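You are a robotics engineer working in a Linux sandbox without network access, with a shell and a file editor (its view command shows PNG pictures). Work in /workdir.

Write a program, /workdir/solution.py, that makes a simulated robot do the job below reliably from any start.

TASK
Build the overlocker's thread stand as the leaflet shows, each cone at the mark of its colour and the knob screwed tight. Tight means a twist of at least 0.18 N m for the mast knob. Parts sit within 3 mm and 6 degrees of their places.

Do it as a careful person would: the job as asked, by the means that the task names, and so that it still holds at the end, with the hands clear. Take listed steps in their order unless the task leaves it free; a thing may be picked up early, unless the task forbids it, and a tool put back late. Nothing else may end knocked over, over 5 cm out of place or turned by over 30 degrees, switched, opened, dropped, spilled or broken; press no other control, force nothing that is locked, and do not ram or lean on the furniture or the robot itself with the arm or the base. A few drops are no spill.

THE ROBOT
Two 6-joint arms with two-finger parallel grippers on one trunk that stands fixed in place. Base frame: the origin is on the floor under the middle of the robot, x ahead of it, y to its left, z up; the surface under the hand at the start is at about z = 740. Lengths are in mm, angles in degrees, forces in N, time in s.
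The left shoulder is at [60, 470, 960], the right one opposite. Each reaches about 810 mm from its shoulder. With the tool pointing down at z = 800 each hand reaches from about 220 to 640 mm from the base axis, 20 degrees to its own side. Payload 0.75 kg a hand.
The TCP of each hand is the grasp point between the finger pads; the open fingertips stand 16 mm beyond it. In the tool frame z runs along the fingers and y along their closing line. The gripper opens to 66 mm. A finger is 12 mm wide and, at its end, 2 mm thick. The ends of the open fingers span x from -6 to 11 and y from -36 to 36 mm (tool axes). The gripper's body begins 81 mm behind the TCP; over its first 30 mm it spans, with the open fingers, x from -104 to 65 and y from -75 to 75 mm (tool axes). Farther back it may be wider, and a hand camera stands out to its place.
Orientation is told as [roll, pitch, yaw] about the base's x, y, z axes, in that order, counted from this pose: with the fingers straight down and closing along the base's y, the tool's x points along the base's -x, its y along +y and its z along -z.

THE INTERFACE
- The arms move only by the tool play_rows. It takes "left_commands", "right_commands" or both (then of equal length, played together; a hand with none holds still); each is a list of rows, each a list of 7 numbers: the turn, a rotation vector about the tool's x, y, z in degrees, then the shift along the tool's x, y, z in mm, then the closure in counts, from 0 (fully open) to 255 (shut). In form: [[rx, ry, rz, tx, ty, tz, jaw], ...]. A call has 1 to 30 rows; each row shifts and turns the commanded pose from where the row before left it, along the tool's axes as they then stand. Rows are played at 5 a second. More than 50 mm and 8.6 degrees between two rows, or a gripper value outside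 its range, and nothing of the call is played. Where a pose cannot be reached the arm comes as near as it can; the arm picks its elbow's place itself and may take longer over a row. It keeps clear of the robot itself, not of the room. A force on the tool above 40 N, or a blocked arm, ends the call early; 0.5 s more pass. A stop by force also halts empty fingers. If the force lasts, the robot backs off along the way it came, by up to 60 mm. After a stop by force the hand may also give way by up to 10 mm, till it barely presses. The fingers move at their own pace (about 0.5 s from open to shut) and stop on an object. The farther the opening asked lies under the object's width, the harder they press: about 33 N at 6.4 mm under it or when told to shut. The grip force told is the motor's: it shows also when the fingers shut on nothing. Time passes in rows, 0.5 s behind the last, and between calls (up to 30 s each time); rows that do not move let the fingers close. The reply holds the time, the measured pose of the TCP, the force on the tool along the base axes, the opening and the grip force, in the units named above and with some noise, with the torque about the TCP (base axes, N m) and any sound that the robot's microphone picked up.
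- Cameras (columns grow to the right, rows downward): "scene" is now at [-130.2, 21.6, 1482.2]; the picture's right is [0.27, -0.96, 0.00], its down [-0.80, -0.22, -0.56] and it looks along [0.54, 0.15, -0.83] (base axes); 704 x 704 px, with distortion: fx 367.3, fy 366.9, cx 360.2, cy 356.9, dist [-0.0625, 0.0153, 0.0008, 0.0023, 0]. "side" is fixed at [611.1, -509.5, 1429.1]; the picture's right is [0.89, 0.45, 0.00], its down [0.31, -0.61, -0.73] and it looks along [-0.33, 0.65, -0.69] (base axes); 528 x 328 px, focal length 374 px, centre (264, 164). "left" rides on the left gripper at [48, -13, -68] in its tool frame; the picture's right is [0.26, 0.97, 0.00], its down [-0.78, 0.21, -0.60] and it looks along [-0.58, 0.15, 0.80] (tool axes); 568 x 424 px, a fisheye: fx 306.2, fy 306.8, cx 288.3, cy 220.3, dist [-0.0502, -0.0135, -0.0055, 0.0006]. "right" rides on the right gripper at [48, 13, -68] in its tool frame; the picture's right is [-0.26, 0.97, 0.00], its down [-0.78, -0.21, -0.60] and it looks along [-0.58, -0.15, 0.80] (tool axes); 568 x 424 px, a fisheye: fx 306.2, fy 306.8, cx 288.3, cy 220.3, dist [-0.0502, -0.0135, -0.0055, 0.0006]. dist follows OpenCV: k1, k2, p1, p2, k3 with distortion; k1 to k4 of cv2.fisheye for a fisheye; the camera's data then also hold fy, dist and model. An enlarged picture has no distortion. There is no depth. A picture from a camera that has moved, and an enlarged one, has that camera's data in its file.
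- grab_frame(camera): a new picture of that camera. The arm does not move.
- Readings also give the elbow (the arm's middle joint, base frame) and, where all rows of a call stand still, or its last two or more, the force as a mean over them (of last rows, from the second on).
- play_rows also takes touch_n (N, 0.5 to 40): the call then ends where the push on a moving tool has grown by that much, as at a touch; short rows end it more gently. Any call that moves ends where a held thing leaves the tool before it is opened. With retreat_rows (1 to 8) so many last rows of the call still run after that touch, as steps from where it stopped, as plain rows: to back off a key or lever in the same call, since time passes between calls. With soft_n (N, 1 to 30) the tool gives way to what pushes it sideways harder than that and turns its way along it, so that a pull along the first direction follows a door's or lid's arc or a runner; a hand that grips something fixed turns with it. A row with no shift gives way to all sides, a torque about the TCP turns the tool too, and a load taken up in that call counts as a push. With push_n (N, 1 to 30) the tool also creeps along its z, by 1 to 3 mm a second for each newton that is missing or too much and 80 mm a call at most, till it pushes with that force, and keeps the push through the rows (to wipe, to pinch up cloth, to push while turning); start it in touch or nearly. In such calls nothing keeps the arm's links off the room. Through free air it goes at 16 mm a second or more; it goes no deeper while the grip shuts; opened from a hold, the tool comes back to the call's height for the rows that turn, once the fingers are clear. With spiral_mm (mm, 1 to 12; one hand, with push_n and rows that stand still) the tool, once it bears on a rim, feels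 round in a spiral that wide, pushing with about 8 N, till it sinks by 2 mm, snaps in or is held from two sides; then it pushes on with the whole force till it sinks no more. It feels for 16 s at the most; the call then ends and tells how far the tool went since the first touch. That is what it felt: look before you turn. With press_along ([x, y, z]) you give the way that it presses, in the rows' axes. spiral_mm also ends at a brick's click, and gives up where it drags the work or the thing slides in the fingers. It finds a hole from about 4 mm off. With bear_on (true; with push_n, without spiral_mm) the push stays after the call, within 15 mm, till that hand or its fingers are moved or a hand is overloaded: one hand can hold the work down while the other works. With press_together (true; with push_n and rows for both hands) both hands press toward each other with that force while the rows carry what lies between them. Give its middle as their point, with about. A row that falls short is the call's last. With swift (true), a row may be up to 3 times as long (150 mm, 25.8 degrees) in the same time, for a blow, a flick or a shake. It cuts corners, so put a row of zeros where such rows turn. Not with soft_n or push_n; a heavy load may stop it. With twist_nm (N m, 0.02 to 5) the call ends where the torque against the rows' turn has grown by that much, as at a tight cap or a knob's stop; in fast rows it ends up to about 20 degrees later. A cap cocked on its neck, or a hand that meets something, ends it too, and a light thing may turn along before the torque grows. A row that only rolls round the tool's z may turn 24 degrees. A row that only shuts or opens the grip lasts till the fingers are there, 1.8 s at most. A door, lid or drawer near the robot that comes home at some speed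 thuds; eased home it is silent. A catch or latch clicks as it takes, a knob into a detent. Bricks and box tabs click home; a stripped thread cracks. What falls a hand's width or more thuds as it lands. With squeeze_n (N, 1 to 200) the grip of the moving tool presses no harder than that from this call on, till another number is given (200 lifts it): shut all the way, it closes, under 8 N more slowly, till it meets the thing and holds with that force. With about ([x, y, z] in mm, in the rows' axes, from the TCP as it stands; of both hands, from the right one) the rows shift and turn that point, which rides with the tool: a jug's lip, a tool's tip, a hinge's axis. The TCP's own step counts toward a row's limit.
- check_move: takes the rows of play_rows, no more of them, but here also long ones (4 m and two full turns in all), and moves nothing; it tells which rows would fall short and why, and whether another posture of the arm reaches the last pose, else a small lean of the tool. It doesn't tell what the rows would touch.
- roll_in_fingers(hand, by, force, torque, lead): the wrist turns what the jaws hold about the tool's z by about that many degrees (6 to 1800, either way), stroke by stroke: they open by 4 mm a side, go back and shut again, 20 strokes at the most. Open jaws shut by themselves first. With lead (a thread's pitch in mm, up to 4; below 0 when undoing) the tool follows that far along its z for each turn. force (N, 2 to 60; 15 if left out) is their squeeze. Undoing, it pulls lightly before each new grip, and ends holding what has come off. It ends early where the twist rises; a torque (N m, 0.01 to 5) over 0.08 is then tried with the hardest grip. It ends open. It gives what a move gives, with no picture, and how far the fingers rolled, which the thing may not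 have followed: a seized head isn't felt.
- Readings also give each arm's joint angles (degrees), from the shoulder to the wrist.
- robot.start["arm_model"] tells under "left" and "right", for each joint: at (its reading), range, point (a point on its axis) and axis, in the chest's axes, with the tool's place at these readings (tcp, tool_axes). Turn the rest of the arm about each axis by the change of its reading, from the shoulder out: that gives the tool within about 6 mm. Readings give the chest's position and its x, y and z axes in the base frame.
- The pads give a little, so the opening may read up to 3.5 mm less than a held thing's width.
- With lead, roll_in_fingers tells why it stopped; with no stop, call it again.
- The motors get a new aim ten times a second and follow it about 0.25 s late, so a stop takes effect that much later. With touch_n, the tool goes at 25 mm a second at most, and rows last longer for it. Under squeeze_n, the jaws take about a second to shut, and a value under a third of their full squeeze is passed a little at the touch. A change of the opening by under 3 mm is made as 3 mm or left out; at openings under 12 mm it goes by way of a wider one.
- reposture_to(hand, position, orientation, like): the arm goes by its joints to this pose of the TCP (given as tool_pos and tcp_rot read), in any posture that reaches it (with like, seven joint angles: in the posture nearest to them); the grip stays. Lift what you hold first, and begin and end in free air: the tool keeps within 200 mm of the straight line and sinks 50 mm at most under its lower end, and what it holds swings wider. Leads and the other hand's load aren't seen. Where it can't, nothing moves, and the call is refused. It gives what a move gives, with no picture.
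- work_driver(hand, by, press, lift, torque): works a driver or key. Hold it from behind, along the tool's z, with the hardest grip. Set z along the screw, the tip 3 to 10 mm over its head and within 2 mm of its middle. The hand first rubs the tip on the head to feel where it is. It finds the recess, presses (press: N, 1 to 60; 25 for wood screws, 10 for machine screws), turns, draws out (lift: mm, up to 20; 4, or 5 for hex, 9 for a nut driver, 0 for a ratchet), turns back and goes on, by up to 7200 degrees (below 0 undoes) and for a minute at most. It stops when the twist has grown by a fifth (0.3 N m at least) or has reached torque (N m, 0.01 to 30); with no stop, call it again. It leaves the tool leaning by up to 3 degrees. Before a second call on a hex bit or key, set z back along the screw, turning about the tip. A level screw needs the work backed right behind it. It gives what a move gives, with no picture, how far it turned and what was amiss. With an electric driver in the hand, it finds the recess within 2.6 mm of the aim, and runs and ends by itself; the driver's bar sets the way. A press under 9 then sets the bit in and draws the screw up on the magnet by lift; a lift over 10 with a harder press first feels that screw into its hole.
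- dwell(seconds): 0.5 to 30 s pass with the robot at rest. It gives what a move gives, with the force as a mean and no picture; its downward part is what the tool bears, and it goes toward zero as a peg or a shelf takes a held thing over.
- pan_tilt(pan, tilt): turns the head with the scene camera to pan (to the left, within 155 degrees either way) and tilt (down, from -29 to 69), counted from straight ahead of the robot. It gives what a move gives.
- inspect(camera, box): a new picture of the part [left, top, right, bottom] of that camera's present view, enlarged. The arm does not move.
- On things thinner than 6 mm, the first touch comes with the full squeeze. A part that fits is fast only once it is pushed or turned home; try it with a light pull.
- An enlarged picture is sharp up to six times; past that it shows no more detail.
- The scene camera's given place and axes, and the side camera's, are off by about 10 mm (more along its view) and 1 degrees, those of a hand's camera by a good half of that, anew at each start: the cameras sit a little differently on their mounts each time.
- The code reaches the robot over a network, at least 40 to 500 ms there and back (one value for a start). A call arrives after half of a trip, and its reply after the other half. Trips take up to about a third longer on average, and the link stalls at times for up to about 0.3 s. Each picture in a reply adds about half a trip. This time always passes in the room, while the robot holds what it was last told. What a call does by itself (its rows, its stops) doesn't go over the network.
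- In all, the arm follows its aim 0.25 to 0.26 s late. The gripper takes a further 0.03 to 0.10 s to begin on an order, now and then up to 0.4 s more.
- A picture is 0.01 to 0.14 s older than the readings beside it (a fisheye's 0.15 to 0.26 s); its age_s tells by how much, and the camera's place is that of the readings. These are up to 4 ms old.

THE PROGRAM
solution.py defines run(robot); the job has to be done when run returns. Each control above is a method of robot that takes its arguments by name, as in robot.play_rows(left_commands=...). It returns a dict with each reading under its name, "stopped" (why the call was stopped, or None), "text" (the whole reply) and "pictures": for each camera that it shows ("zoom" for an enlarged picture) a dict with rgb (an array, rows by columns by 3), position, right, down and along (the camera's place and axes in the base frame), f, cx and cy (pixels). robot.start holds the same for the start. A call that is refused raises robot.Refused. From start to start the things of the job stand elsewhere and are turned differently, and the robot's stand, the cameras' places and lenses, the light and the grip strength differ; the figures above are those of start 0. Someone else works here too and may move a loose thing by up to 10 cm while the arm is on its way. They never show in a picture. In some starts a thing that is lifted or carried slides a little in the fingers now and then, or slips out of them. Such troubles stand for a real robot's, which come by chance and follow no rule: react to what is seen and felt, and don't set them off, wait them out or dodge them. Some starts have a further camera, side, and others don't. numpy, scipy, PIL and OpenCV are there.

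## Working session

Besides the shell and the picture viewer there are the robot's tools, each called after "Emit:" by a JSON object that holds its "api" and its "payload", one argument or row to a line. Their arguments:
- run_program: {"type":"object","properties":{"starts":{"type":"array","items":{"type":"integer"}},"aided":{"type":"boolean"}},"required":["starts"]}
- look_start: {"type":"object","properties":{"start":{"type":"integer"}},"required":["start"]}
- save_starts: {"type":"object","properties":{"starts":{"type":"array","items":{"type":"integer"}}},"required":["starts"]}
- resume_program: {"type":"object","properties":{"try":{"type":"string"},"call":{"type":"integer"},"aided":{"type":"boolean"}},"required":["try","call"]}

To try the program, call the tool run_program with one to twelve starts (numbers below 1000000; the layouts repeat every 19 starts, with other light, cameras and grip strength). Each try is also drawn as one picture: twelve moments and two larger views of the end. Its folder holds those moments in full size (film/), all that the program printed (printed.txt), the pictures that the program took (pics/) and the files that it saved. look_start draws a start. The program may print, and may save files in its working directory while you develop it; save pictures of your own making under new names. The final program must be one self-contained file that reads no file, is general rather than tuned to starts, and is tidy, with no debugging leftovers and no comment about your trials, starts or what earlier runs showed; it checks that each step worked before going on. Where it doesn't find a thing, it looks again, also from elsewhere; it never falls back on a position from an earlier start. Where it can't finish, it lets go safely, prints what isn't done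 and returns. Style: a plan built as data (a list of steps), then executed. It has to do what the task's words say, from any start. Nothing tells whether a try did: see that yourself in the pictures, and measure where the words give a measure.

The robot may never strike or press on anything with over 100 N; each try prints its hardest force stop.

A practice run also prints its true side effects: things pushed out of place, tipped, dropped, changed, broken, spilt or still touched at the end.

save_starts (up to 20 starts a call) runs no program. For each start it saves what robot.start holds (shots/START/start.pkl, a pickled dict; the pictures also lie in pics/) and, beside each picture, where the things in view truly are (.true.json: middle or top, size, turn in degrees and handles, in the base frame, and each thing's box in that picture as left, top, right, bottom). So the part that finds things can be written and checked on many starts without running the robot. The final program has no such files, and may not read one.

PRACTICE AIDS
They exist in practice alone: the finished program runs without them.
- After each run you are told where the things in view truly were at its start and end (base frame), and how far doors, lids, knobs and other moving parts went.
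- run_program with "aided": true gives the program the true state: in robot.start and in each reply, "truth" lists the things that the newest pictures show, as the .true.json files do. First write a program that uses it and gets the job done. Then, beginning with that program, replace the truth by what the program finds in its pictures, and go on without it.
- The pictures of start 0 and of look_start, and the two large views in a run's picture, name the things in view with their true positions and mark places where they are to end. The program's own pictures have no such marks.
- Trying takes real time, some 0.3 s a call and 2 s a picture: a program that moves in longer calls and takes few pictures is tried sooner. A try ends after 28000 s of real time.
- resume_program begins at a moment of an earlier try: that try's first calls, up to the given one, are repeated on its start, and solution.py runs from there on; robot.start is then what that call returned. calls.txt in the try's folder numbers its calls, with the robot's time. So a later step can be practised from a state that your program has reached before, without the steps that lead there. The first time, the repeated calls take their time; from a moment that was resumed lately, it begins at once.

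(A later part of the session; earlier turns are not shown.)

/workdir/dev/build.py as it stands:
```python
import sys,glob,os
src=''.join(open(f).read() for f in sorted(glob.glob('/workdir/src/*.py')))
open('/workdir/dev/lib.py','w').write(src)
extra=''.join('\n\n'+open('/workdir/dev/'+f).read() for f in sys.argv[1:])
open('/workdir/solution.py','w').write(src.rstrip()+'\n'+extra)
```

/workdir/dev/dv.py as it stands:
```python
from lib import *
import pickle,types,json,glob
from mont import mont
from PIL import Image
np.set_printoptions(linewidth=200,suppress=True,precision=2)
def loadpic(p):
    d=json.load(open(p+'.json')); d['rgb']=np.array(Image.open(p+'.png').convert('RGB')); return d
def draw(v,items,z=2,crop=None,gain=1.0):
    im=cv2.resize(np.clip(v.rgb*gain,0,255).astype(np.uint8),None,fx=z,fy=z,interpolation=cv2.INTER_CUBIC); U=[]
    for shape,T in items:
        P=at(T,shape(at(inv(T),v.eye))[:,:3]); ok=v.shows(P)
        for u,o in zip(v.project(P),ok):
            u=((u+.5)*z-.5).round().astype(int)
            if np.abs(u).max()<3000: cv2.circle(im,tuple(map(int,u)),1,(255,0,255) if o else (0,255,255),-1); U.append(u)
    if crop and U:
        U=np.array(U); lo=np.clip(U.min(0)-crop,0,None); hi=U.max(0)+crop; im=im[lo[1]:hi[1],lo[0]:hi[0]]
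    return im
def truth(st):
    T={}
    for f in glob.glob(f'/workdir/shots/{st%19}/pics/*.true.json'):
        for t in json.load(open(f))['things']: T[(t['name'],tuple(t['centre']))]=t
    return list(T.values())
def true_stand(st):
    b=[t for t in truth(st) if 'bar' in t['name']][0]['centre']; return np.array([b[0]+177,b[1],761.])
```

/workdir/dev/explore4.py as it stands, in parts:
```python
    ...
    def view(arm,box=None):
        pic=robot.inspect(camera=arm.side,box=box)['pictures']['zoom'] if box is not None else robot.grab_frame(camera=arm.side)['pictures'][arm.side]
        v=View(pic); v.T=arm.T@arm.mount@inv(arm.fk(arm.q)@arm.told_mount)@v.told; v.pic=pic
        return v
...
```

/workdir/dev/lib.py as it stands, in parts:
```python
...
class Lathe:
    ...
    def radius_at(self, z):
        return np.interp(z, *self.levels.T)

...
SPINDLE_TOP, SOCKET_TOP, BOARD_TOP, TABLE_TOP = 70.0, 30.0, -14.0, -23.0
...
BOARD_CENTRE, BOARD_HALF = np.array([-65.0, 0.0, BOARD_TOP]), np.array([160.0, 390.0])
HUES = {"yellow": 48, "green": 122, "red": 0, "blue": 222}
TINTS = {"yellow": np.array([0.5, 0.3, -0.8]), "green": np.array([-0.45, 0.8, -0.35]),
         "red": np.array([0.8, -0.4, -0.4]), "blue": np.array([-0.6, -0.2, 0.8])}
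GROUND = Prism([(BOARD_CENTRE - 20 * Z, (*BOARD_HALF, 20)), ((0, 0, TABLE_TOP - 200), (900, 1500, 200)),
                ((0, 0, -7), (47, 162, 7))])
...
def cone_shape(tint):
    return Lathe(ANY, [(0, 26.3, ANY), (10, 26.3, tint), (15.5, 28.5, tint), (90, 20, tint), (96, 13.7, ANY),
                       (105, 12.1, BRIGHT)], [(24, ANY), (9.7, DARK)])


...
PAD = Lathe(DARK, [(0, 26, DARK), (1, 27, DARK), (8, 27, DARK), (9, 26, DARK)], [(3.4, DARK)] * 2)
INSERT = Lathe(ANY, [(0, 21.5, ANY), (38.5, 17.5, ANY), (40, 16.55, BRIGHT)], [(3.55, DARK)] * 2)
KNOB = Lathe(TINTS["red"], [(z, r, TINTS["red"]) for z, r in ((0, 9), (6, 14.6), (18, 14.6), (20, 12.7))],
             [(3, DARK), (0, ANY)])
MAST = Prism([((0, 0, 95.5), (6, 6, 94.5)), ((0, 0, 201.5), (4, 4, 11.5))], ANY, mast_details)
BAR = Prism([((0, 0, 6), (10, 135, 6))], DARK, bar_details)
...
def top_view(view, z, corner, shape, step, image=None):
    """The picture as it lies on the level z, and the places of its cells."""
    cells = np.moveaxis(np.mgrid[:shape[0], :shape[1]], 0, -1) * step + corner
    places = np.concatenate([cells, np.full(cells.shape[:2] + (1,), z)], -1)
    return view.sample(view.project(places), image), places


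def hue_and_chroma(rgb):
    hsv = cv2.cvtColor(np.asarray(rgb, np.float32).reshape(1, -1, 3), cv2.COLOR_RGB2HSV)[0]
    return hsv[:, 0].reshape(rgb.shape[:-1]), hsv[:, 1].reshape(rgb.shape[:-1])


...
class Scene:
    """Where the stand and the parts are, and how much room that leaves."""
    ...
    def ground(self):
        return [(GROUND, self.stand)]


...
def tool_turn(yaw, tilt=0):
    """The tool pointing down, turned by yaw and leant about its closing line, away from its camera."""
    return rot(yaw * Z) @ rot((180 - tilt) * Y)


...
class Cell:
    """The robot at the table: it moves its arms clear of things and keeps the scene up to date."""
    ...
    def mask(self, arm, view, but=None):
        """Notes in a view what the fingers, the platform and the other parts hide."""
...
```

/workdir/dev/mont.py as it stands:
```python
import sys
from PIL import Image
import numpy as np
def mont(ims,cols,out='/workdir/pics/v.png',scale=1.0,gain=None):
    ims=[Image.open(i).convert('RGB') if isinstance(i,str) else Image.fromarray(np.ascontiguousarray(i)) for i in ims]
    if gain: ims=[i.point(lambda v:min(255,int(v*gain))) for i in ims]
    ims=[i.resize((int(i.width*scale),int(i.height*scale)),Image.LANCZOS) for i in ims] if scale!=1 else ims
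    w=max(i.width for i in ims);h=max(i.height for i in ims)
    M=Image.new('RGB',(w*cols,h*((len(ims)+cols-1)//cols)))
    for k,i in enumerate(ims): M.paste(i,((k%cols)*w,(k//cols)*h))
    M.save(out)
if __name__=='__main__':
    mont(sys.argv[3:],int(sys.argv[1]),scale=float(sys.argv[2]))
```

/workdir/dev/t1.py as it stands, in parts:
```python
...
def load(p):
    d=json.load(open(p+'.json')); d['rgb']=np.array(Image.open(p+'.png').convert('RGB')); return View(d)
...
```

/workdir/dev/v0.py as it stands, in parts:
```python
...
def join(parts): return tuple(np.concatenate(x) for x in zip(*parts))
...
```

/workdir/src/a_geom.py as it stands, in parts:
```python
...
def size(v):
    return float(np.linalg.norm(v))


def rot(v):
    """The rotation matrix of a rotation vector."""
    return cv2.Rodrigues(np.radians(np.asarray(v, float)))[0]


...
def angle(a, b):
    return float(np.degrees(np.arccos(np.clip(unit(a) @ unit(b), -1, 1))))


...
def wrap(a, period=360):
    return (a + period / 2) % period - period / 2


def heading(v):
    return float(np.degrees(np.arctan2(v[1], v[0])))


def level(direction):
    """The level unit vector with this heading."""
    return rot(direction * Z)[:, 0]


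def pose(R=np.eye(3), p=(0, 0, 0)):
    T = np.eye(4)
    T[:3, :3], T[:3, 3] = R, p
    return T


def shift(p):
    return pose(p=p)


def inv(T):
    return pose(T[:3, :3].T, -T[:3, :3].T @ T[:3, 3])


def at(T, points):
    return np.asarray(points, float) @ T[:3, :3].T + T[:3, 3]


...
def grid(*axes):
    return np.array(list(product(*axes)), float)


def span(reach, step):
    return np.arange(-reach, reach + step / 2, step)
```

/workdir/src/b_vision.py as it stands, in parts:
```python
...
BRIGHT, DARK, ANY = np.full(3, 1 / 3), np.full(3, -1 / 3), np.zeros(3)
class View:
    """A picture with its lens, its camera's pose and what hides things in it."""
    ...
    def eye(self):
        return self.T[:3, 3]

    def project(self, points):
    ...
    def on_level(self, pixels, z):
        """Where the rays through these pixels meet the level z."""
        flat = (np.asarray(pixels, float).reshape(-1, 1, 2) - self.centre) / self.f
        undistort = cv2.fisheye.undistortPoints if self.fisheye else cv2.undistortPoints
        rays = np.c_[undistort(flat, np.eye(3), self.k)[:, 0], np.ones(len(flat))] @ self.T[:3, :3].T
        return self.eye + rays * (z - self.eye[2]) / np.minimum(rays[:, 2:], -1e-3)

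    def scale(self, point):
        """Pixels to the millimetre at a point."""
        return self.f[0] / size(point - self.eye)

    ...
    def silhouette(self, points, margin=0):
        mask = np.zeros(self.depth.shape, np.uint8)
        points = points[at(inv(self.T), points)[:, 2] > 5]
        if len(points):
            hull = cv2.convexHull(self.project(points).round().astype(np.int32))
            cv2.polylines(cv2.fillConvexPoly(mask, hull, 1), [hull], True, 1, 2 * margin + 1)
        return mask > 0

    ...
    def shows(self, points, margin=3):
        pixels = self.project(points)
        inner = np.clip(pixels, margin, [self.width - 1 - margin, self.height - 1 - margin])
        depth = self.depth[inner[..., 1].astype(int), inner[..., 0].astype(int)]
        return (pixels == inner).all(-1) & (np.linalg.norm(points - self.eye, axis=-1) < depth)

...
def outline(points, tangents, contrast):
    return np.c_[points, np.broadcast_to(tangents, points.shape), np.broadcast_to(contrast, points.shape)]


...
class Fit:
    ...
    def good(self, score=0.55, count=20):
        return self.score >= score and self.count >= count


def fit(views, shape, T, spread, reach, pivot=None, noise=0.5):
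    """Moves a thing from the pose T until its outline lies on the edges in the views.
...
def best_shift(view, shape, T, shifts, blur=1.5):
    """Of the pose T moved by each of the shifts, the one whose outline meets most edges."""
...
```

Emit:
{"api": "run_program", "payload": {
  "starts": [1,3,9,10,12,13]
}}

```text
start 1: the program ran to its end; ended at 80 s after 58 calls; force stops 0; side effects: none; picture: runs/006_start1/film.png
truly, at the start (base frame, mm): foam pad middle [512.0, -80.0, 753.0], turned -90.0 degrees; centring insert middle [346.0, -224.0, 769.0], turned 86.0 degrees; yellow overlock cone middle [472.0, 395.0, 801.0], turned 177.0 degrees; foam pad middle [567.0, -160.0, 750.0], turned -37.0 degrees; centring insert middle [326.0, 3.0, 769.0], turned -5.0 degrees; green overlock cone middle [323.0, 471.0, 801.0], turned -77.0 degrees; foam pad middle [432.0, -245.0, 751.0], turned -92.0 degrees; centring insert middle [354.0, -115.0, 769.0], turned 148.0 degrees; red overlock cone middle [526.0, 505.0, 801.0], turned -173.0 degrees; foam pad middle [433.0, -163.0, 753.0], turned -123.0 degrees; centring insert middle [267.0, -145.0, 769.0], turned -90.0 degrees; blue overlock cone middle [397.0, 395.0, 801.0], turned -90.0 degrees; square mast middle [352.0, 154.0, 765.0], turned 178.0 degrees; thread guide bar middle [280.0, 155.0, 765.0], turned -90.0 degrees; mast knob middle [297.0, 375.0, 759.0], turned -90.0 degrees; thread stand board middle [392.0, 155.0, 749.0], turned -90.0 degrees
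truly, at the end (base frame, mm): foam pad middle [512.0, -80.0, 753.0], turned -90.0 degrees; centring insert middle [346.0, -224.0, 769.0], turned 86.0 degrees; yellow overlock cone middle [472.0, 395.0, 801.0], turned 177.0 degrees; foam pad middle [567.0, -160.0, 750.0], turned -37.0 degrees; centring insert middle [326.0, 3.0, 769.0], turned -5.0 degrees; green overlock cone middle [323.0, 471.0, 801.0], turned -77.0 degrees; foam pad middle [432.0, -245.0, 751.0], turned -92.0 degrees; centring insert middle [354.0, -115.0, 769.0], turned 148.0 degrees; red overlock cone middle [526.0, 505.0, 801.0], turned -173.0 degrees; foam pad middle [433.0, -163.0, 753.0], turned -123.0 degrees; centring insert middle [267.0, -145.0, 769.0], turned -90.0 degrees; blue overlock cone middle [397.0, 395.0, 801.0], turned -90.0 degrees; square mast middle [352.0, 154.0, 765.0], turned 178.0 degrees; thread guide bar middle [280.0, 155.0, 765.0], turned -90.0 degrees; mast knob middle [297.0, 375.0, 759.0], turned -90.0 degrees; thread stand board middle [392.0, 155.0, 749.0], turned -90.0 degrees
l1 l1 l1 l1 l1 l1 l1 l1 l0 l1 r1 r1 r1 r1 r1 [454.3 157.2 763.3] 4 [0.1 0.7 0.2 0.1 0.1 0.1] 0.8

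start 3: the program ran to its end; ended at 88 s after 58 calls; force stops 0; side effects: none; picture: runs/006_start3/film.png
truly, at the start (base frame, mm): foam pad middle [462.0, 70.0, 753.0], turned -90.0 degrees; centring insert middle [324.0, 161.0, 769.0], turned 88.0 degrees; yellow overlock cone middle [428.0, 552.0, 801.0], turned -157.0 degrees; foam pad middle [455.0, -65.0, 753.0], turned 83.0 degrees; centring insert middle [286.0, -36.0, 769.0], turned 91.0 degrees; green overlock cone middle [347.0, 640.0, 801.0], turned -90.0 degrees; foam pad middle [375.0, 70.0, 753.0], turned -90.0 degrees; centring insert middle [217.0, 90.0, 769.0], turned -90.0 degrees; red overlock cone middle [554.0, 764.0, 763.0], turned -33.0 degrees; foam pad middle [363.0, -59.0, 753.0], turned -134.0 degrees; centring insert middle [217.0, 5.0, 769.0], turned -90.0 degrees; blue overlock cone middle [347.0, 545.0, 801.0], turned -90.0 degrees; square mast middle [302.0, 304.0, 765.0], turned 176.0 degrees; thread guide bar middle [230.0, 305.0, 765.0], turned -90.0 degrees; mast knob middle [319.0, 452.0, 759.0], turned -42.0 degrees; thread stand base middle [407.0, 305.0, 791.0], turned -90.0 degrees
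truly, at the end (base frame, mm): foam pad middle [462.0, 70.0, 753.0], turned -90.0 degrees; centring insert middle [324.0, 161.0, 769.0], turned 88.0 degrees; yellow overlock cone middle [428.0, 552.0, 801.0], turned -157.0 degrees; foam pad middle [455.0, -65.0, 753.0], turned 83.0 degrees; centring insert middle [286.0, -36.0, 769.0], turned 91.0 degrees; green overlock cone middle [347.0, 640.0, 801.0], turned -90.0 degrees; foam pad middle [375.0, 70.0, 753.0], turned -90.0 degrees; centring insert middle [217.0, 90.0, 769.0], turned -90.0 degrees; red overlock cone middle [554.0, 764.0, 763.0], turned -33.0 degrees; foam pad middle [363.0, -59.0, 753.0], turned -134.0 degrees; centring insert middle [217.0, 5.0, 769.0], turned -90.0 degrees; blue overlock cone middle [347.0, 545.0, 801.0], turned -90.0 degrees; square mast middle [302.0, 304.0, 765.0], turned 176.0 degrees; thread guide bar middle [230.0, 305.0, 765.0], turned -90.0 degrees; mast knob middle [319.0, 452.0, 759.0], turned -42.0 degrees; thread stand base middle [407.0, 305.0, 791.0], turned -90.0 degrees
truly, parts that move: white sample box left lid wing turns from 90 (shut) to 0 (open) degrees: 0 at the start, 0 to 0 on the way, 0 at the end
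l1 l1 l1 l1 l1 l1 l1 l1 l0 l0 r1 r1 r1 r1 r1 [406.7 304.2 763.7] 4 [-0.   0.7  0.7  0.2 -0.2  0. ] 0.9

start 9: the program ran to its end; ended at 100 s after 59 calls; force stops 0; side effects: none; picture: runs/006_start9/film.png
truly, at the start (base frame, mm): foam pad middle [392.0, -13.0, 753.0], turned -67.0 degrees; centring insert middle [386.0, -223.0, 769.0], turned -84.0 degrees; yellow overlock cone middle [542.0, 395.0, 801.0], turned -90.0 degrees; foam pad middle [507.0, -155.0, 753.0], turned 100.0 degrees; centring insert middle [492.0, -254.0, 765.0], turned 104.0 degrees; green overlock cone middle [510.0, 637.0, 763.0], turned -8.0 degrees; foam pad middle [475.0, -80.0, 753.0], turned -90.0 degrees; centring insert middle [317.0, -60.0, 769.0], turned -90.0 degrees; red overlock cone middle [591.0, 498.0, 801.0], turned 19.0 degrees; foam pad middle [580.0, -249.0, 750.0], turned -12.0 degrees; centring insert middle [376.0, -154.0, 769.0], turned -170.0 degrees; blue overlock cone middle [443.0, 462.0, 801.0], turned 104.0 degrees; square mast middle [402.0, 154.0, 765.0], turned 177.0 degrees; thread guide bar middle [330.0, 155.0, 765.0], turned -90.0 degrees; mast knob middle [395.0, 332.0, 759.0], turned 139.0 degrees; thread stand board middle [442.0, 155.0, 749.0], turned -90.0 degrees
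truly, at the end (base frame, mm): foam pad middle [392.0, -13.0, 753.0], turned -67.0 degrees; centring insert middle [386.0, -223.0, 769.0], turned -84.0 degrees; yellow overlock cone middle [542.0, 395.0, 801.0], turned -90.0 degrees; foam pad middle [507.0, -155.0, 753.0], turned 100.0 degrees; centring insert middle [492.0, -254.0, 765.0], turned 104.0 degrees; green overlock cone middle [510.0, 637.0, 763.0], turned -8.0 degrees; foam pad middle [475.0, -80.0, 753.0], turned -90.0 degrees; centring insert middle [317.0, -60.0, 769.0], turned -90.0 degrees; red overlock cone middle [591.0, 498.0, 801.0], turned 19.0 degrees; foam pad middle [580.0, -249.0, 750.0], turned -12.0 degrees; centring insert middle [376.0, -154.0, 769.0], turned -170.0 degrees; blue overlock cone middle [443.0, 462.0, 801.0], turned 104.0 degrees; square mast middle [402.0, 154.0, 765.0], turned 177.0 degrees; thread guide bar middle [330.0, 155.0, 765.0], turned -90.0 degrees; mast knob middle [395.0, 332.0, 759.0], turned 139.0 degrees; thread stand board middle [442.0, 155.0, 749.0], turned -90.0 degrees
l1 l1 l1 l1 l1 l1 l1 l1 l0 l1 r1 r1 r1 r1 r1 [500.1 153.9 763.1] 5 [-0.1  0.8  0.4  0.1 -0.1 -0.1] 1.1

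start 10: the program ran to its end; ended at 95 s after 58 calls; force stops 0; side effects: none; picture: runs/006_start10/film.png
truly, at the start (base frame, mm): foam pad middle [505.0, -193.0, 753.0], turned 80.0 degrees; centring insert middle [285.0, -263.0, 769.0], turned -35.0 degrees; yellow overlock cone middle [479.0, 334.0, 801.0], turned 1.0 degrees; foam pad middle [505.0, -271.0, 753.0], turned 86.0 degrees; centring insert middle [292.0, -195.0, 769.0], turned -90.0 degrees; green overlock cone middle [392.0, 452.0, 801.0], turned -150.0 degrees; foam pad middle [387.0, -125.0, 753.0], turned 175.0 degrees; centring insert middle [252.0, -90.0, 769.0], turned -90.0 degrees; red overlock cone middle [588.0, 466.0, 764.0], turned -29.0 degrees; foam pad middle [407.0, -206.0, 753.0], turned 20.0 degrees; centring insert middle [217.0, -195.0, 769.0], turned -90.0 degrees; blue overlock cone middle [357.0, 365.0, 801.0], turned 87.0 degrees; square mast middle [302.0, 104.0, 765.0], turned 176.0 degrees; thread guide bar middle [230.0, 105.0, 765.0], turned -90.0 degrees; mast knob middle [302.0, 246.0, 759.0], turned 179.0 degrees; thread stand board middle [342.0, 105.0, 749.0], turned -90.0 degrees
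truly, at the end (base frame, mm): foam pad middle [505.0, -193.0, 753.0], turned 80.0 degrees; centring insert middle [285.0, -263.0, 769.0], turned -35.0 degrees; yellow overlock cone middle [479.0, 334.0, 801.0], turned 1.0 degrees; foam pad middle [505.0, -271.0, 753.0], turned 86.0 degrees; centring insert middle [292.0, -195.0, 769.0], turned -90.0 degrees; green overlock cone middle [392.0, 452.0, 801.0], turned -150.0 degrees; foam pad middle [387.0, -125.0, 753.0], turned 175.0 degrees; centring insert middle [252.0, -90.0, 769.0], turned -90.0 degrees; red overlock cone middle [588.0, 466.0, 764.0], turned -29.0 degrees; foam pad middle [407.0, -206.0, 753.0], turned 20.0 degrees; centring insert middle [217.0, -195.0, 769.0], turned -90.0 degrees; blue overlock cone middle [357.0, 365.0, 801.0], turned 87.0 degrees; square mast middle [302.0, 104.0, 765.0], turned 176.0 degrees; thread guide bar middle [230.0, 105.0, 765.0], turned -90.0 degrees; mast knob middle [302.0, 246.0, 759.0], turned 179.0 degrees; thread stand board middle [342.0, 105.0, 749.0], turned -90.0 degrees
l1 l1 l1 l1 l1 l1 l1 l1 l0 l0 r1 r1 r1 r0 r1 [405.4 103.8 763.7] 4 [-0.   0.6  0.7 -0.  -0.3 -0. ] 0.9

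start 12: the program ran to its end; ended at 80 s after 58 calls; force stops 0; side effects: none; picture: runs/006_start12/film.png
truly, at the start (base frame, mm): foam pad middle [494.0, -59.0, 753.0], turned -75.0 degrees; centring insert middle [295.0, -87.0, 769.0], turned 148.0 degrees; yellow overlock cone middle [496.0, 509.0, 801.0], turned 75.0 degrees; foam pad middle [514.0, -151.0, 751.0], turned -179.0 degrees; centring insert middle [292.0, -172.0, 769.0], turned 165.0 degrees; green overlock cone middle [325.0, 677.0, 763.0], turned 30.0 degrees; foam pad middle [375.0, -30.0, 753.0], turned -90.0 degrees; centring insert middle [275.0, 12.0, 769.0], turned -11.0 degrees; red overlock cone middle [468.0, 686.0, 763.0], turned -170.0 degrees; foam pad middle [375.0, -120.0, 753.0], turned -90.0 degrees; centring insert middle [374.0, -202.0, 765.0], turned 98.0 degrees; blue overlock cone middle [307.0, 456.0, 801.0], turned -92.0 degrees; square mast middle [302.0, 204.0, 765.0], turned 175.0 degrees; thread guide bar middle [230.0, 205.0, 765.0], turned -90.0 degrees; mast knob middle [241.0, 450.0, 759.0], turned 96.0 degrees; thread stand base middle [407.0, 205.0, 791.0], turned -90.0 degrees
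truly, at the end (base frame, mm): foam pad middle [494.0, -59.0, 753.0], turned -75.0 degrees; centring insert middle [295.0, -87.0, 769.0], turned 148.0 degrees; yellow overlock cone middle [496.0, 509.0, 801.0], turned 75.0 degrees; foam pad middle [514.0, -151.0, 751.0], turned -179.0 degrees; centring insert middle [292.0, -172.0, 769.0], turned 165.0 degrees; green overlock cone middle [325.0, 677.0, 763.0], turned 30.0 degrees; foam pad middle [375.0, -30.0, 753.0], turned -90.0 degrees; centring insert middle [275.0, 12.0, 769.0], turned -11.0 degrees; red overlock cone middle [468.0, 686.0, 763.0], turned -170.0 degrees; foam pad middle [375.0, -120.0, 753.0], turned -90.0 degrees; centring insert middle [374.0, -202.0, 765.0], turned 98.0 degrees; blue overlock cone middle [307.0, 456.0, 801.0], turned -92.0 degrees; square mast middle [302.0, 204.0, 765.0], turned 175.0 degrees; thread guide bar middle [230.0, 205.0, 765.0], turned -90.0 degrees; mast knob middle [241.0, 450.0, 759.0], turned 96.0 degrees; thread stand base middle [407.0, 205.0, 791.0], turned -90.0 degrees
l1 l1 l1 l1 l1 l1 l1 l1 l1 l1 r1 r1 r1 r1 r0 [407.9 206.3 763.4] 4 [-0.1  0.9  0.2  0.1  0.  -0. ] 0.8

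start 13: the program ran to its end; ended at 80 s after 58 calls; force stops 0; side effects: none; picture: runs/006_start13/film.png
truly, at the start (base frame, mm): foam pad middle [560.0, 42.0, 751.0], turned -55.0 degrees; centring insert middle [311.0, -77.0, 769.0], turned 135.0 degrees; yellow overlock cone middle [495.0, 520.0, 801.0], turned 98.0 degrees; foam pad middle [539.0, -52.0, 753.0], turned 149.0 degrees; centring insert middle [342.0, 5.0, 769.0], turned -90.0 degrees; green overlock cone middle [375.0, 777.0, 763.0], turned -160.0 degrees; foam pad middle [425.0, 70.0, 753.0], turned -90.0 degrees; centring insert middle [267.0, 90.0, 769.0], turned -90.0 degrees; red overlock cone middle [472.0, 644.0, 801.0], turned 164.0 degrees; foam pad middle [430.0, -86.0, 753.0], turned 94.0 degrees; centring insert middle [267.0, 5.0, 769.0], turned -90.0 degrees; blue overlock cone middle [397.0, 545.0, 801.0], turned -90.0 degrees; square mast middle [352.0, 304.0, 765.0], turned 176.0 degrees; thread guide bar middle [280.0, 305.0, 765.0], turned -90.0 degrees; mast knob middle [306.0, 506.0, 759.0], turned 30.0 degrees; thread stand board middle [392.0, 305.0, 749.0], turned -90.0 degrees
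truly, at the end (base frame, mm): foam pad middle [560.0, 42.0, 751.0], turned -55.0 degrees; centring insert middle [311.0, -77.0, 769.0], turned 135.0 degrees; yellow overlock cone middle [495.0, 520.0, 801.0], turned 98.0 degrees; foam pad middle [539.0, -52.0, 753.0], turned 149.0 degrees; centring insert middle [342.0, 5.0, 769.0], turned -90.0 degrees; green overlock cone middle [375.0, 777.0, 763.0], turned -160.0 degrees; foam pad middle [425.0, 70.0, 753.0], turned -90.0 degrees; centring insert middle [267.0, 90.0, 769.0], turned -90.0 degrees; red overlock cone middle [472.0, 644.0, 801.0], turned 164.0 degrees; foam pad middle [430.0, -86.0, 753.0], turned 94.0 degrees; centring insert middle [267.0, 5.0, 769.0], turned -90.0 degrees; blue overlock cone middle [397.0, 545.0, 801.0], turned -90.0 degrees; square mast middle [352.0, 304.0, 765.0], turned 176.0 degrees; thread guide bar middle [280.0, 305.0, 765.0], turned -90.0 degrees; mast knob middle [306.0, 506.0, 759.0], turned 30.0 degrees; thread stand board middle [392.0, 305.0, 749.0], turned -90.0 degrees
truly, parts that move: white sample box left lid wing turns from 90 (shut) to 0 (open) degrees: 0 at the start, 0 to 0 on the way, 0 at the end
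l1 l1 l1 l1 l1 l1 l1 l1 l1 l1 r1 r1 r1 r0 r1 [451.8 310.3 764.6] 5 [-0.1  1.4  0.4  0.  -0.1  0. ] 0.9
```

```bash
cd /workdir/dev; cat > t9.py <<'E'
from dv import *
ims=[]
for st in (1,3,9,10,12,13):
    D=pickle.load(open(f'../runs/006_start{st}/log.pkl','rb'))
    ims+=[D['log'][k][3]['rgb'] for k in (8,9,11,-2)]
    print(st,[a[2].round() for a in D['arms'].values()],[round(View(D['log'][k][3]).grain,2) for k in (8,-2)])
mont(ims,4,scale=0.7)
E
python3 t9.py
```

```text
1 [array([186., 175., 159.], dtype=float32), array([199., 191., 172.], dtype=float32)] [0.62, 0.71]
3 [array([178., 171., 164.], dtype=float32), array([164., 159., 149.], dtype=float32)] [0.72, 0.5]
9 [array([177., 173., 155.], dtype=float32), array([148., 143., 128.], dtype=float32)] [0.73, 0.75]
10 [array([255., 241., 218.], dtype=float32), array([197., 194., 179.], dtype=float32)] [0.45, 0.77]
12 [array([224., 219., 201.], dtype=float32), array([206., 209., 195.], dtype=float32)] [0.97, 0.84]
13 [array([209., 208., 203.], dtype=float32), array([187., 178., 170.], dtype=float32)] [0.75, 0.89]
```

View /workdir/pics/v.png

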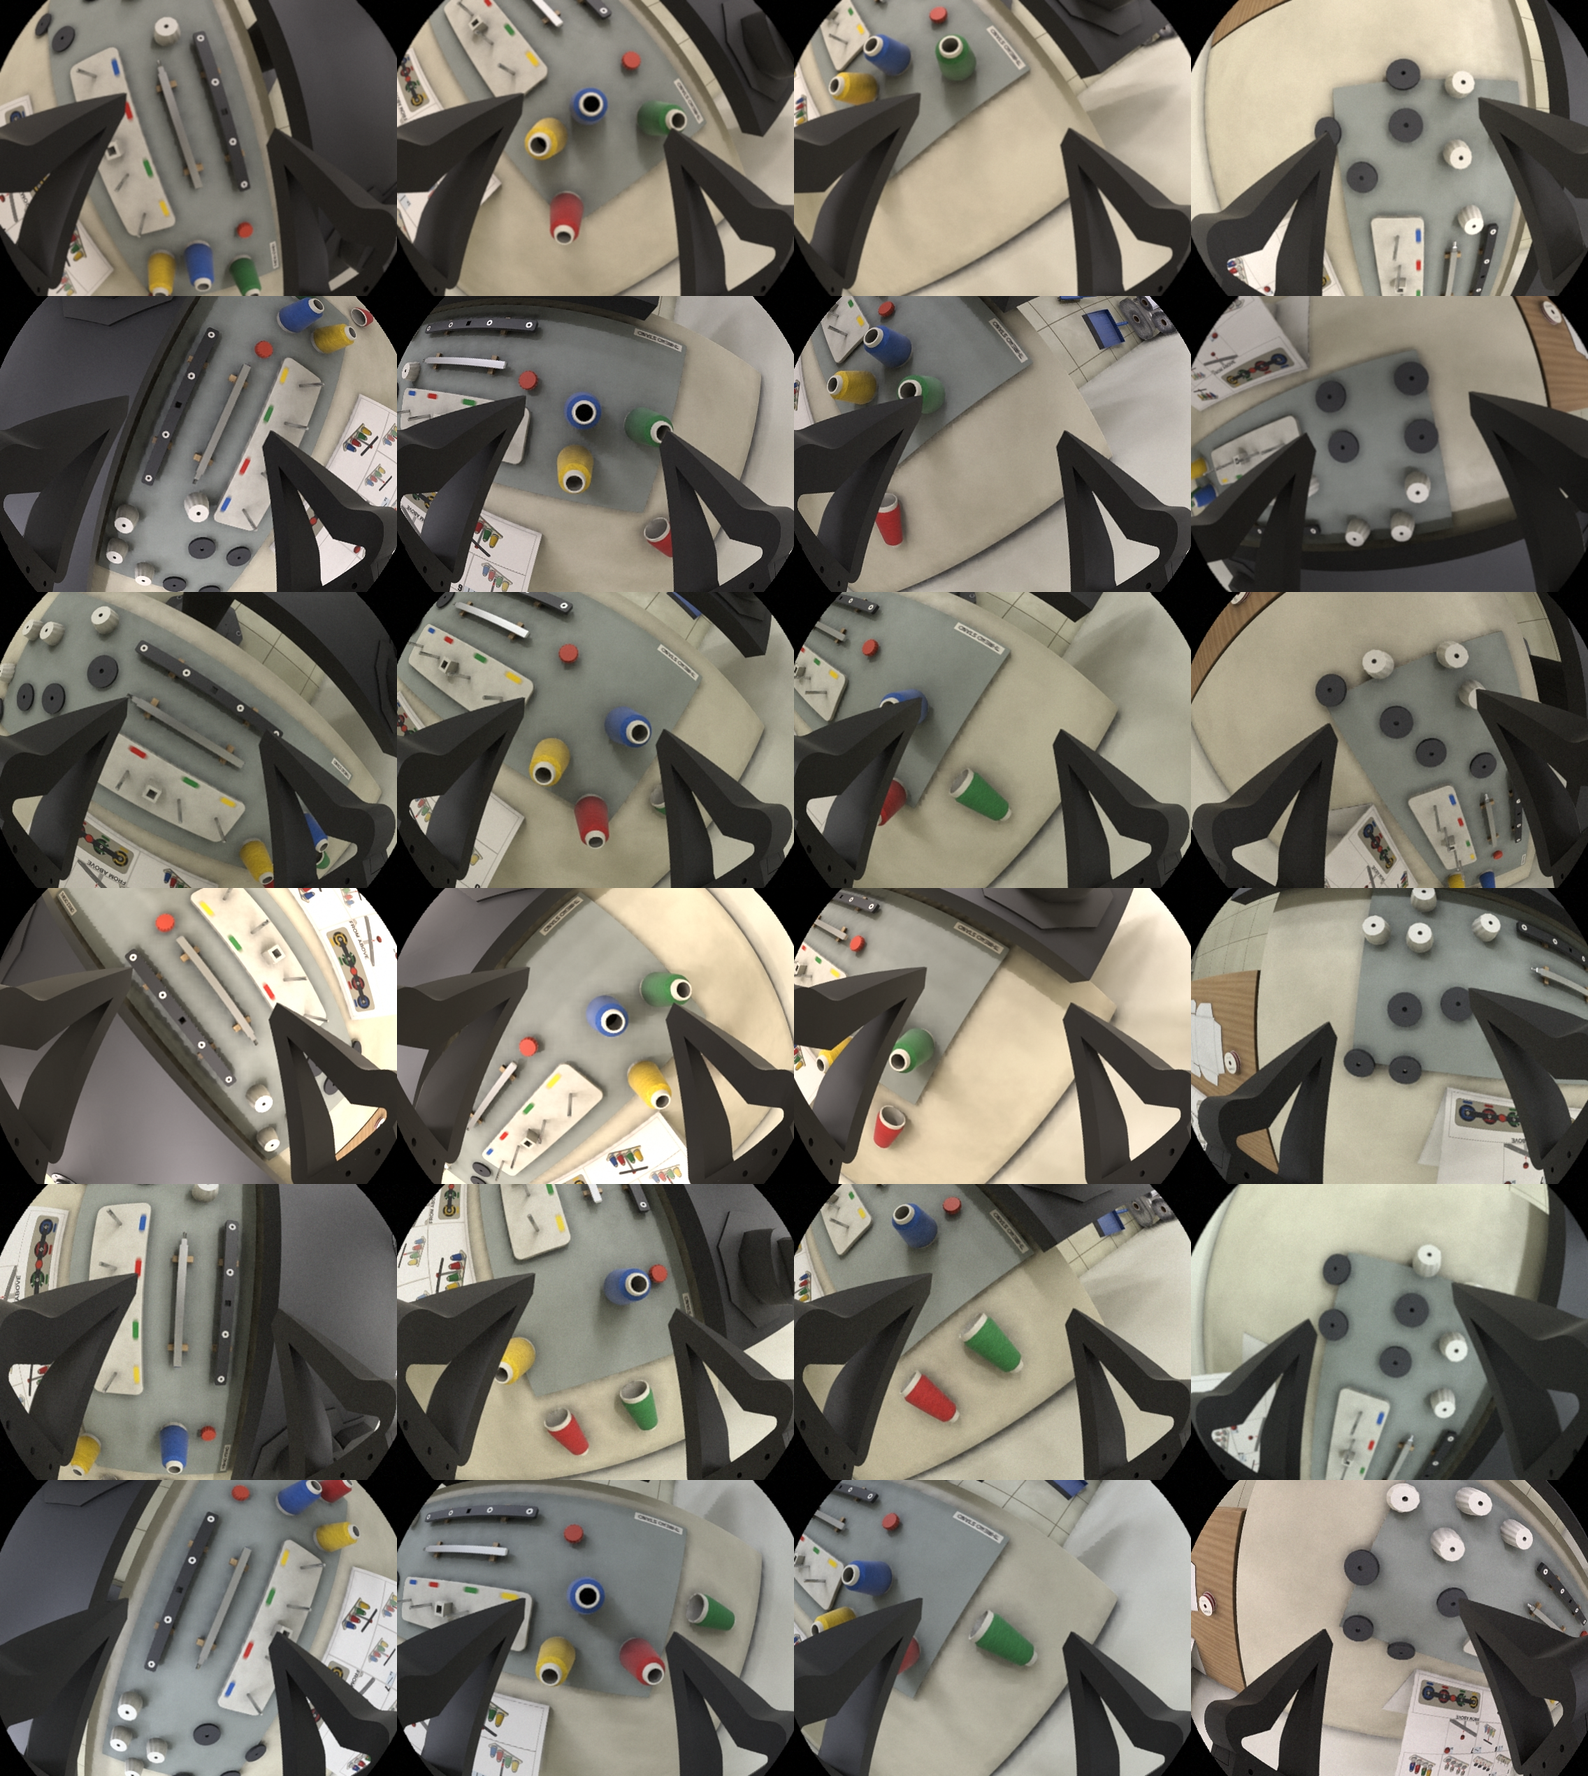

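```bash
cd /workdir; cat > src/g_parts.py <<'E'
# ---------------------------------------------------------------- the parts

def grip(height, depth, tilt, offset=3.5):
    """The tool's pose on a part: its fingertips depth beyond the point at this height on the axis."""
    R = tool_turn(0, tilt)
    return pose(R, height * Z - R @ [offset, 0, 16 - depth])


def grips(holds, tilts, offset=3.5):
    return [grip(height, depth, tilt, offset) for (height, depth), tilt in product(holds, tilts)]


@dataclass(eq=False)
class Kind:
    """What a part looks like and how it is handled."""

    name: str
    shape: object
    paint: np.ndarray
    leans: tuple
    grips: list
    turns: tuple
    squeeze: float
    colour: str = None

    def width(self, held):
        """How wide the part is between the fingertips."""
        if isinstance(self.shape, Prism):
            return 2 * self.shape.half[0]
        return 2 * self.shape.radius_at(np.clip(at(inv(held), 12 * Z)[2], 2, self.shape.height - 2))


ALL_ROUND = tuple(range(0, 360, 15))
PADS = Kind("foam pad", PAD, DARK, (0,), grips([(4.5, 3)], (0, 10, -10, 20, -20, 30, -30)), ALL_ROUND, 12)
INSERTS = Kind("centring insert", INSERT, BRIGHT, (0, 96, 180),
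               grips([(19, 7)], (0, 10, -10, 20, -20, 30, -30, 45, -45, 60, -60)), ALL_ROUND, 20)
CONES = {colour: Kind(colour + " cone", cone_shape(tint), tint, (0, 96.5),
                      grips([(66, 7)], (0, 12, -12, 25, -25)) + grips([(54, 8)], (40, -40, 55, -55, 70, -70, 85, -85)),
                      ALL_ROUND, 30, colour) for colour, tint in TINTS.items()}
MASTS = Kind("mast", MAST, ANY, (90,), grips([(120, 5), (145, 5)], (55, 65, 75, 90, -55, -65, -75)),
             (0, 90, 180, 270), 200)
BARS = Kind("guide bar", BAR, DARK, (0,), grips([(6, 5)], (0, 12, -12, 24, -24, 36, -36)), (90, 270), 200)
KNOBS = Kind("knob", KNOB, TINTS["red"], (0, 90, 180),
             grips([(12, 4.5)], (0,), 0), ALL_ROUND, 20, "red")


@dataclass(eq=False)
class Part:
    kind: Kind
    T: np.ndarray = None
    sure: bool = False
    placed: bool = False
    holder: Arm = None
    held: np.ndarray = None

    @property
    def shape(self):
        return self.kind.shape

    @property
    def middle(self):
        return at(self.T, self.shape.middle)


def ground_level(scene, points):
    on_board = (np.abs(at(inv(scene.stand), points) - BOARD_CENTRE)[..., :2] < BOARD_HALF).all(-1)
    on_base = (np.abs(at(inv(scene.stand), points))[..., :2] < GROUND.boxes[2, 1, :2]).all(-1)
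    return scene.stand[2, 3] + np.select([on_base, on_board], [0, BOARD_TOP], TABLE_TOP)


def laid(scene, shape, R, middle):
    """The pose of a part, turned by R, that rests on the ground under this middle."""
    T = pose(R, middle - R @ shape.middle)
    points = at(T, shape.hull)
    return shift((ground_level(scene, points) - points[:, 2]).max() * Z) @ T


def straddles(scene, shape, T):
    """Whether a part lies over an edge of the ground."""
    return np.ptp(ground_level(scene, at(T, shape.hull))) > 0


def on_table(scene, points):
    x, y, _ = np.moveaxis(at(inv(scene.stand), points), -1, 0)
    return (x > -280) & (x < np.where(np.abs(y) < 235, 135, 330)) & (np.abs(y) < 590)


def looks_like(view, white, kind, T):
    """Whether the picture has the part's colour where the part would be."""
    points = at(T, kind.shape.hull)
    points = points.mean(0) + 0.72 * (points - points.mean(0))
    inside = view.silhouette(points) & (view.depth > size(points.mean(0) - view.eye) - kind.shape.height / 2)
    around = view.silhouette(at(T, kind.shape.hull), 9) & ~view.silhouette(at(T, kind.shape.hull), 3)
    if inside.sum() < 30 or not around.any():
        return False
    hue, chroma = hue_and_chroma(view.rgb[inside] / white)
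    if kind.colour:
        return np.mean((np.abs(wrap(hue - HUES[kind.colour])) < 22) & (chroma > 0.3)) > 0.45
    brightness = np.median(view.rgb[inside].mean(1)) / np.percentile(view.rgb[around].mean(1), 70)
    return np.median(chroma) < 0.3 and (brightness < 0.8 if kind.paint is DARK else brightness > 0.55)


def fit_resting(scene, view, kind, T, doubt, loose=False):
    """Fits a part that rests near the pose T, at most doubt off it."""
    middle = at(T, kind.shape.middle)
    lean, rise = (12, 4) if loose or straddles(scene, kind.shape, T) else (1.5, 1.5)
    return fit([view], kind.shape.outline, T, (lean, lean, 10, doubt, doubt, rise),
               max(3, doubt * view.scale(middle)), shift(middle), max(0.5, 0.25 * view.scale(middle)))


def overhead(scene, view, height, step):
    """The table from above at a height over the board, the places of its cells, and which of them count."""
    corner = scene.stand[:2, 3] - [290, 600]
    picture, places = top_view(view, scene.stand[2, 3] + BOARD_TOP + height, corner,
                               (int(630 / step), int(1200 / step)), step)
    return picture, places, view.shows(places) & on_table(scene, places) & (view.eye[2] - places[..., 2] > 0.4 * np.linalg.norm(places - view.eye, axis=-1))


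def blob_guesses(scene, view, kind):
    """For each spot that stands out in a round part's colour, the ways in which the part may rest there."""
    shape = kind.shape
    picture, places, valid = overhead(scene, view, min(0.8 * shape.height, 35), 3.0)
    stain, weight = np.log(picture + 8) @ kind.paint.astype(np.float32), valid.astype(np.float32)
    narrow, wide = [cv2.GaussianBlur(stain * weight, (0, 0), blur) / (cv2.GaussianBlur(weight, (0, 0), blur) + 1e-3)
                    for blur in (shape.radius / 7, shape.radius / 2)]
    response = (narrow - wide) * cv2.erode(weight, np.ones((5, 5)))
    peaks = (response > (0.15 if kind.colour else 0.04)) & (response == cv2.dilate(response, np.ones((11, 11))))
    for place in places[peaks][np.argsort(-response[peaks])][:4 if kind.colour else 14]:
        guesses = []
        for lean in kind.leans:
            height = shape.radius if lean % 180 else 0.75 * shape.height
            middle = view.on_level(view.project(place), ground_level(scene, place) + height)[0]
            turns = [rot(yaw * Z) @ rot(lean * Y) for yaw in (ALL_ROUND if lean % 180 else (0,))]
            if not lean and straddles(scene, shape, shift(middle)):
                turns += [rot(16 * scene.stand[:3, :3] @ level(yaw)) for yaw in (0, 90, 180, 270)]
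            reach, step = (12 + shape.height / 3.5, 3) if not lean % 180 else (6 + shape.height / 8, 3)
            guesses += [(laid(scene, shape, R, middle), grid(*[span(reach, step)] * 2, (0,))) for R in turns]
        yield guesses


def line_guesses(scene, view, kind):
    """For each long straight edge, the ways in which a long part may rest along it."""
    picture, places, valid = overhead(scene, view, 18, 1.0)
    grey = np.clip(picture.mean(2) * 170 / np.median(picture[valid]), 0, 255).astype(np.uint8)
    found = cv2.createLineSegmentDetector(quant=1.0).detect(grey)[0]
    ends = [] if found is None else np.clip(found.reshape(-1, 2, 2), 0, np.subtract(grey.shape[::-1], 1))
    lines = [(b - a, (a + b).astype(int) // 2) for a, b in ends if 30 < size(b - a) < 290]
    lines = [(way, cell) for way, cell in lines if valid[cell[1], cell[0]]]
    lying = rot(90 * Y) if kind.leans[0] else rot(90 * Z)
    for way, cell in sorted(lines, key=lambda found: -size(found[0]))[:24]:
        reach = kind.shape.half.max() - size(way) / 2 + 12
        turns = [rot((heading(way[::-1]) + flip) * Z) for flip in (0, 180)[:1 + bool(kind.leans[0])]]
        yield [(shift(rise * Z) @ laid(scene, kind.shape, R @ lying, places[cell[1], cell[0]]),
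                grid(span(max(reach, 12), 3), span(16, 2), (0,)) @ R.T) for R in turns for rise in (0, 10)]


def search(scene, view, white, kind):
    """The poses of the parts of a kind that a view shows and that are not yet known, best first."""
    found = []
    for guesses in (blob_guesses if isinstance(kind.shape, Lathe) else line_guesses)(scene, view, kind):
        rough = sorted((best_shift(view, kind.shape.outline, T, shifts) for T, shifts in guesses),
                       key=lambda guess: -guess.score)
        fits = [fit_resting(scene, view, kind, guess.T, 4) for guess in rough[:3] if guess.score > 0.2]
        found += [seen for seen in fits if seen.good(0.7) and whole(view, kind, seen) and looks_like(view, white, kind, seen.T)]
    return sorted(found, key=lambda seen: -seen.score)


def whole(view, kind, seen, share=0.7):
    """Whether most of the part's outline is in sight."""
    return seen.count >= share * len(kind.shape.outline(at(inv(seen.T), view.eye)))


E
cd dev; python3 build.py; cat > det.py <<'E'
from dv import *
import time,sys
KINDS=[*CONES.values(),KNOBS,PADS,INSERTS,BARS,MASTS]
KEY={'foam pad':'pad','centring insert':'insert','knob':'knob','mast':'square mast','guide bar':'bar'}
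def setup(run,st):
    D=pickle.load(open(f'../runs/{run}_start{st}/log.pkl','rb')); c=Cell(types.SimpleNamespace(start=D['start']))
    c.scene=Scene(D['stand'],list(HUES))
    for a in c.arms: a.offsets,a.mount,c.whites[a]=D['arms'][a.side]
    return D,c
def viewof(c,l):
    a=c.arms[l[0]=='right']; a.q=l[1]; a.width=l[2]; v=View(l[3],a.correction); c.mask(a,v); return a,v
def match(c,st,kind,T):
    key=KEY.get(kind.name,kind.name.split()[0]); m=at(inv(c.scene.stand),at(T,kind.shape.middle))+true_stand(st)+[0,0,2]
    ts=[t for t in truth(st) if key in t['name'] and (not kind.name.endswith('cone') or 'cone' in t['name'])]
    t=min(ts,key=lambda t:size(m-t['centre'])); e=m-t['centre']
    et=angle(T[:3,2],Z)-t['tilt']
    if kind is MASTS and T[1,2]>0: et=180
    return t,e,et
if __name__=='__main__':
  for st in map(int,sys.argv[1:]):
    D,c=setup('006',st); stats={}; tm={}
    for k,l in enumerate(D['log']):
        if k in (0,2,12,14): continue
        a,v=viewof(c,l)
        for kind in KINDS:
            t0=time.time(); F=search(c.scene,v,c.whites[a],kind); tm[kind.name]=tm.get(kind.name,0)+time.time()-t0; used=[]
            for f in F:
                m=at(f.T,kind.shape.middle)
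                if any(size(m-u)<40 for u in used): continue
                used.append(m); t,e,et=match(c,st,kind,f.T)
                if size(e)>5 or abs(et)>10: print(' BAD',st,k,kind.name,round(f.score,2),f.count,e.round(),round(et),round(size(m-v.eye)))
                else: stats.setdefault((kind.name,tuple(t['centre'])),[]).append((size(e),f.score))
    print(st,len(stats),' '.join(f"{k[0].split()[0][:3]}{len(x)}/{np.mean(x,0)[0]:.1f}/{np.mean(x,0)[1]:.2f}" for k,x in sorted(stats.items())),[round(x/15,1) for x in tm.values()])
E
(python3 det.py 1 3 9 > /tmp/a.txt &  python3 det.py 10 12 13 > /tmp/b.txt; wait); cat /tmp/a.txt /tmp/b.txt | awk '/BAD/{n++; if(n>40) next}1'
```

```text
 BAD 1 1 knob 1.0 33 [-2. -1.  4.] 90 375
 BAD 1 1 mast 0.78 72 [-128.  185.  -10.] 180 380
 BAD 1 1 mast 0.75 88 [-128.  247.  -10.] 180 417
 BAD 1 3 mast 0.77 111 [257. 128. -19.] 0 384
 BAD 1 4 foam pad 0.89 55 [-1.  4.  2.] -2 521
 BAD 1 5 knob 0.81 26 [ 1. -2.  4.] 90 405
 BAD 1 5 mast 0.76 84 [-82. -38. -10.] 0 355
 BAD 1 6 knob 0.81 27 [233. 164.   4.] 14 484
 BAD 1 6 centring insert 0.74 58 [193. 468.  -1.] 96 428
 BAD 1 6 mast 0.85 71 [339. 294. -12.] -1 516
 BAD 1 7 mast 0.75 118 [-118. -210.   -2.] 180 430
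 BAD 1 7 mast 0.7 71 [-123.  142.  -10.] 180 400
 BAD 1 8 knob 1.0 35 [-1. -1.  4.] 90 411
 BAD 1 8 centring insert 0.73 56 [ 81. 470.  -1.] 96 474
 BAD 1 10 foam pad 0.82 65 [ 34. 586.  -1.] 32 328
 BAD 1 11 centring insert 0.72 58 [179. 343.  -1.] 97 412
 BAD 1 11 centring insert 0.7 57 [148. 305.  12.] 86 413
 BAD 1 13 knob 0.82 33 [281. 221.  -4.] 90 789
 BAD 1 13 mast 0.71 84 [153. -38.   4.] 6 415
 BAD 1 15 foam pad 0.73 49 [ 10. 325.   7.] 27 493
 BAD 1 15 mast 0.75 111 [ 58. -53.   0.] 180 363
 BAD 1 16 centring insert 0.74 57 [108. 125.  13.] 95 406
 BAD 1 16 mast 0.83 89 [108. 157.  14.] 180 566
 BAD 1 16 mast 0.8 121 [ -4.   9. -10.] -1 458
 BAD 1 16 mast 0.78 92 [-118.  104.   -1.] 180 561
 BAD 1 16 mast 0.75 64 [-124. -197.  -10.] 180 371
 BAD 1 16 mast 0.74 89 [199. 155.   0.] 2 581
 BAD 1 17 mast 0.99 68 [ -3.   9. -10.] 0 488
 BAD 1 17 mast 0.7 87 [-118.  -69.    0.] 180 460
 BAD 1 18 guide bar 0.81 124 [ 0.  8. -9.] 2 460
 BAD 1 18 mast 0.92 79 [  3.   8. -10.] 0 466
1 14 blu6/2.0/0.85 cen4/1.2/0.90 cen10/0.8/0.93 cen3/2.2/0.93 cen7/0.8/0.93 foa3/2.1/0.97 foa7/0.8/0.99 foa7/0.7/0.99 foa6/1.8/0.96 gui6/0.8/0.83 kno5/2.0/0.96 mas6/1.8/0.88 red2/2.2/0.86 yel5/1.6/0.90 [0.6, 0.2, 0.5, 0.3, 0.2, 0.2, 1.2, 2.3, 2.6]
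 BAD 3 1 centring insert 0.79 52 [-144.  472.   -0.] 88 500
 BAD 3 1 mast 0.8 83 [205.  -6. -10.] 2 321
 BAD 3 1 mast 0.74 61 [154.  23.  15.] 4 285
 BAD 3 1 mast 0.73 95 [250. -50. -19.] 180 348
 BAD 3 1 mast 0.71 98 [205. 326.  -0.] 180 476
 BAD 3 3 mast 0.79 81 [-118.  164.    1.] 180 362
 BAD 3 3 mast 0.75 111 [254.  25.  -9.] 0 352
 BAD 3 4 mast 0.85 86 [250. -82. -19.] 0 338
 BAD 3 5 knob 0.88 33 [-2. -0.  4.] 90 327
3 14 blu3/2.1/0.89 cen4/1.3/0.95 cen9/1.1/0.95 cen6/1.1/0.94 cen11/0.9/0.95 foa6/1.3/1.00 foa10/0.9/0.99 foa3/1.9/1.00 foa9/1.0/1.00 gui3/0.7/0.83 kno8/2.0/0.99 mas5/1.6/0.86 red1/1.5/0.90 yel5/2.0/0.88 [0.6, 0.1, 0.6, 0.2, 0.2, 0.2, 1.2, 2.3, 2.7]
9 15 blu2/2.3/0.89 cen7/0.7/0.93 cen5/1.0/0.92 cen2/2.2/0.95 cen1/2.5/0.98 foa9/0.9/0.99 foa9/0.9/1.00 foa7/0.9/1.00 foa4/2.4/0.96 gre2/2.5/0.88 gui5/0.6/0.86 kno6/1.8/0.98 mas5/1.5/0.92 red2/2.2/0.85 yel4/2.0/0.89 [0.6, 0.1, 0.6, 0.4, 0.2, 0.2, 1.3, 2.3, 2.6]
10 14 blu3/2.1/0.86 cen6/0.8/0.96 cen9/0.8/0.95 cen2/1.8/0.92 cen5/0.9/0.96 foa7/1.2/1.00 foa5/1.1/1.00 foa5/1.3/0.99 foa6/2.5/0.98 gui2/0.8/0.82 kno6/1.4/1.00 mas5/1.8/0.90 red3/3.4/0.86 yel5/2.8/0.85 [0.5, 0.2, 0.6, 0.3, 0.2, 0.2, 1.1, 2.3, 2.5]
12 14 blu5/2.0/0.90 cen8/0.9/0.93 cen3/1.6/0.93 cen5/1.0/0.93 cen2/2.2/0.96 foa6/1.0/0.99 foa8/0.9/0.99 foa3/0.9/1.00 foa4/1.8/0.97 gre3/1.6/0.86 gui2/0.9/0.86 kno3/1.8/0.96 mas5/2.0/0.90 red3/1.5/0.88 [0.4, 0.2, 0.4, 0.3, 0.2, 0.2, 1.1, 2.3, 2.6]
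13 15 blu4/2.0/0.86 cen5/1.0/0.94 cen9/0.8/0.92 cen2/2.7/0.97 cen6/1.2/0.95 foa10/0.9/1.00 foa4/2.5/0.91 foa5/1.6/1.00 foa6/1.1/0.99 gre3/1.2/0.89 gui5/1.5/0.81 kno6/1.8/1.00 mas5/1.2/0.90 red2/0.8/0.86 yel5/1.9/0.86 [0.5, 0.2, 0.5, 0.3, 0.2, 0.2, 1.2, 2.2, 2.5]
```

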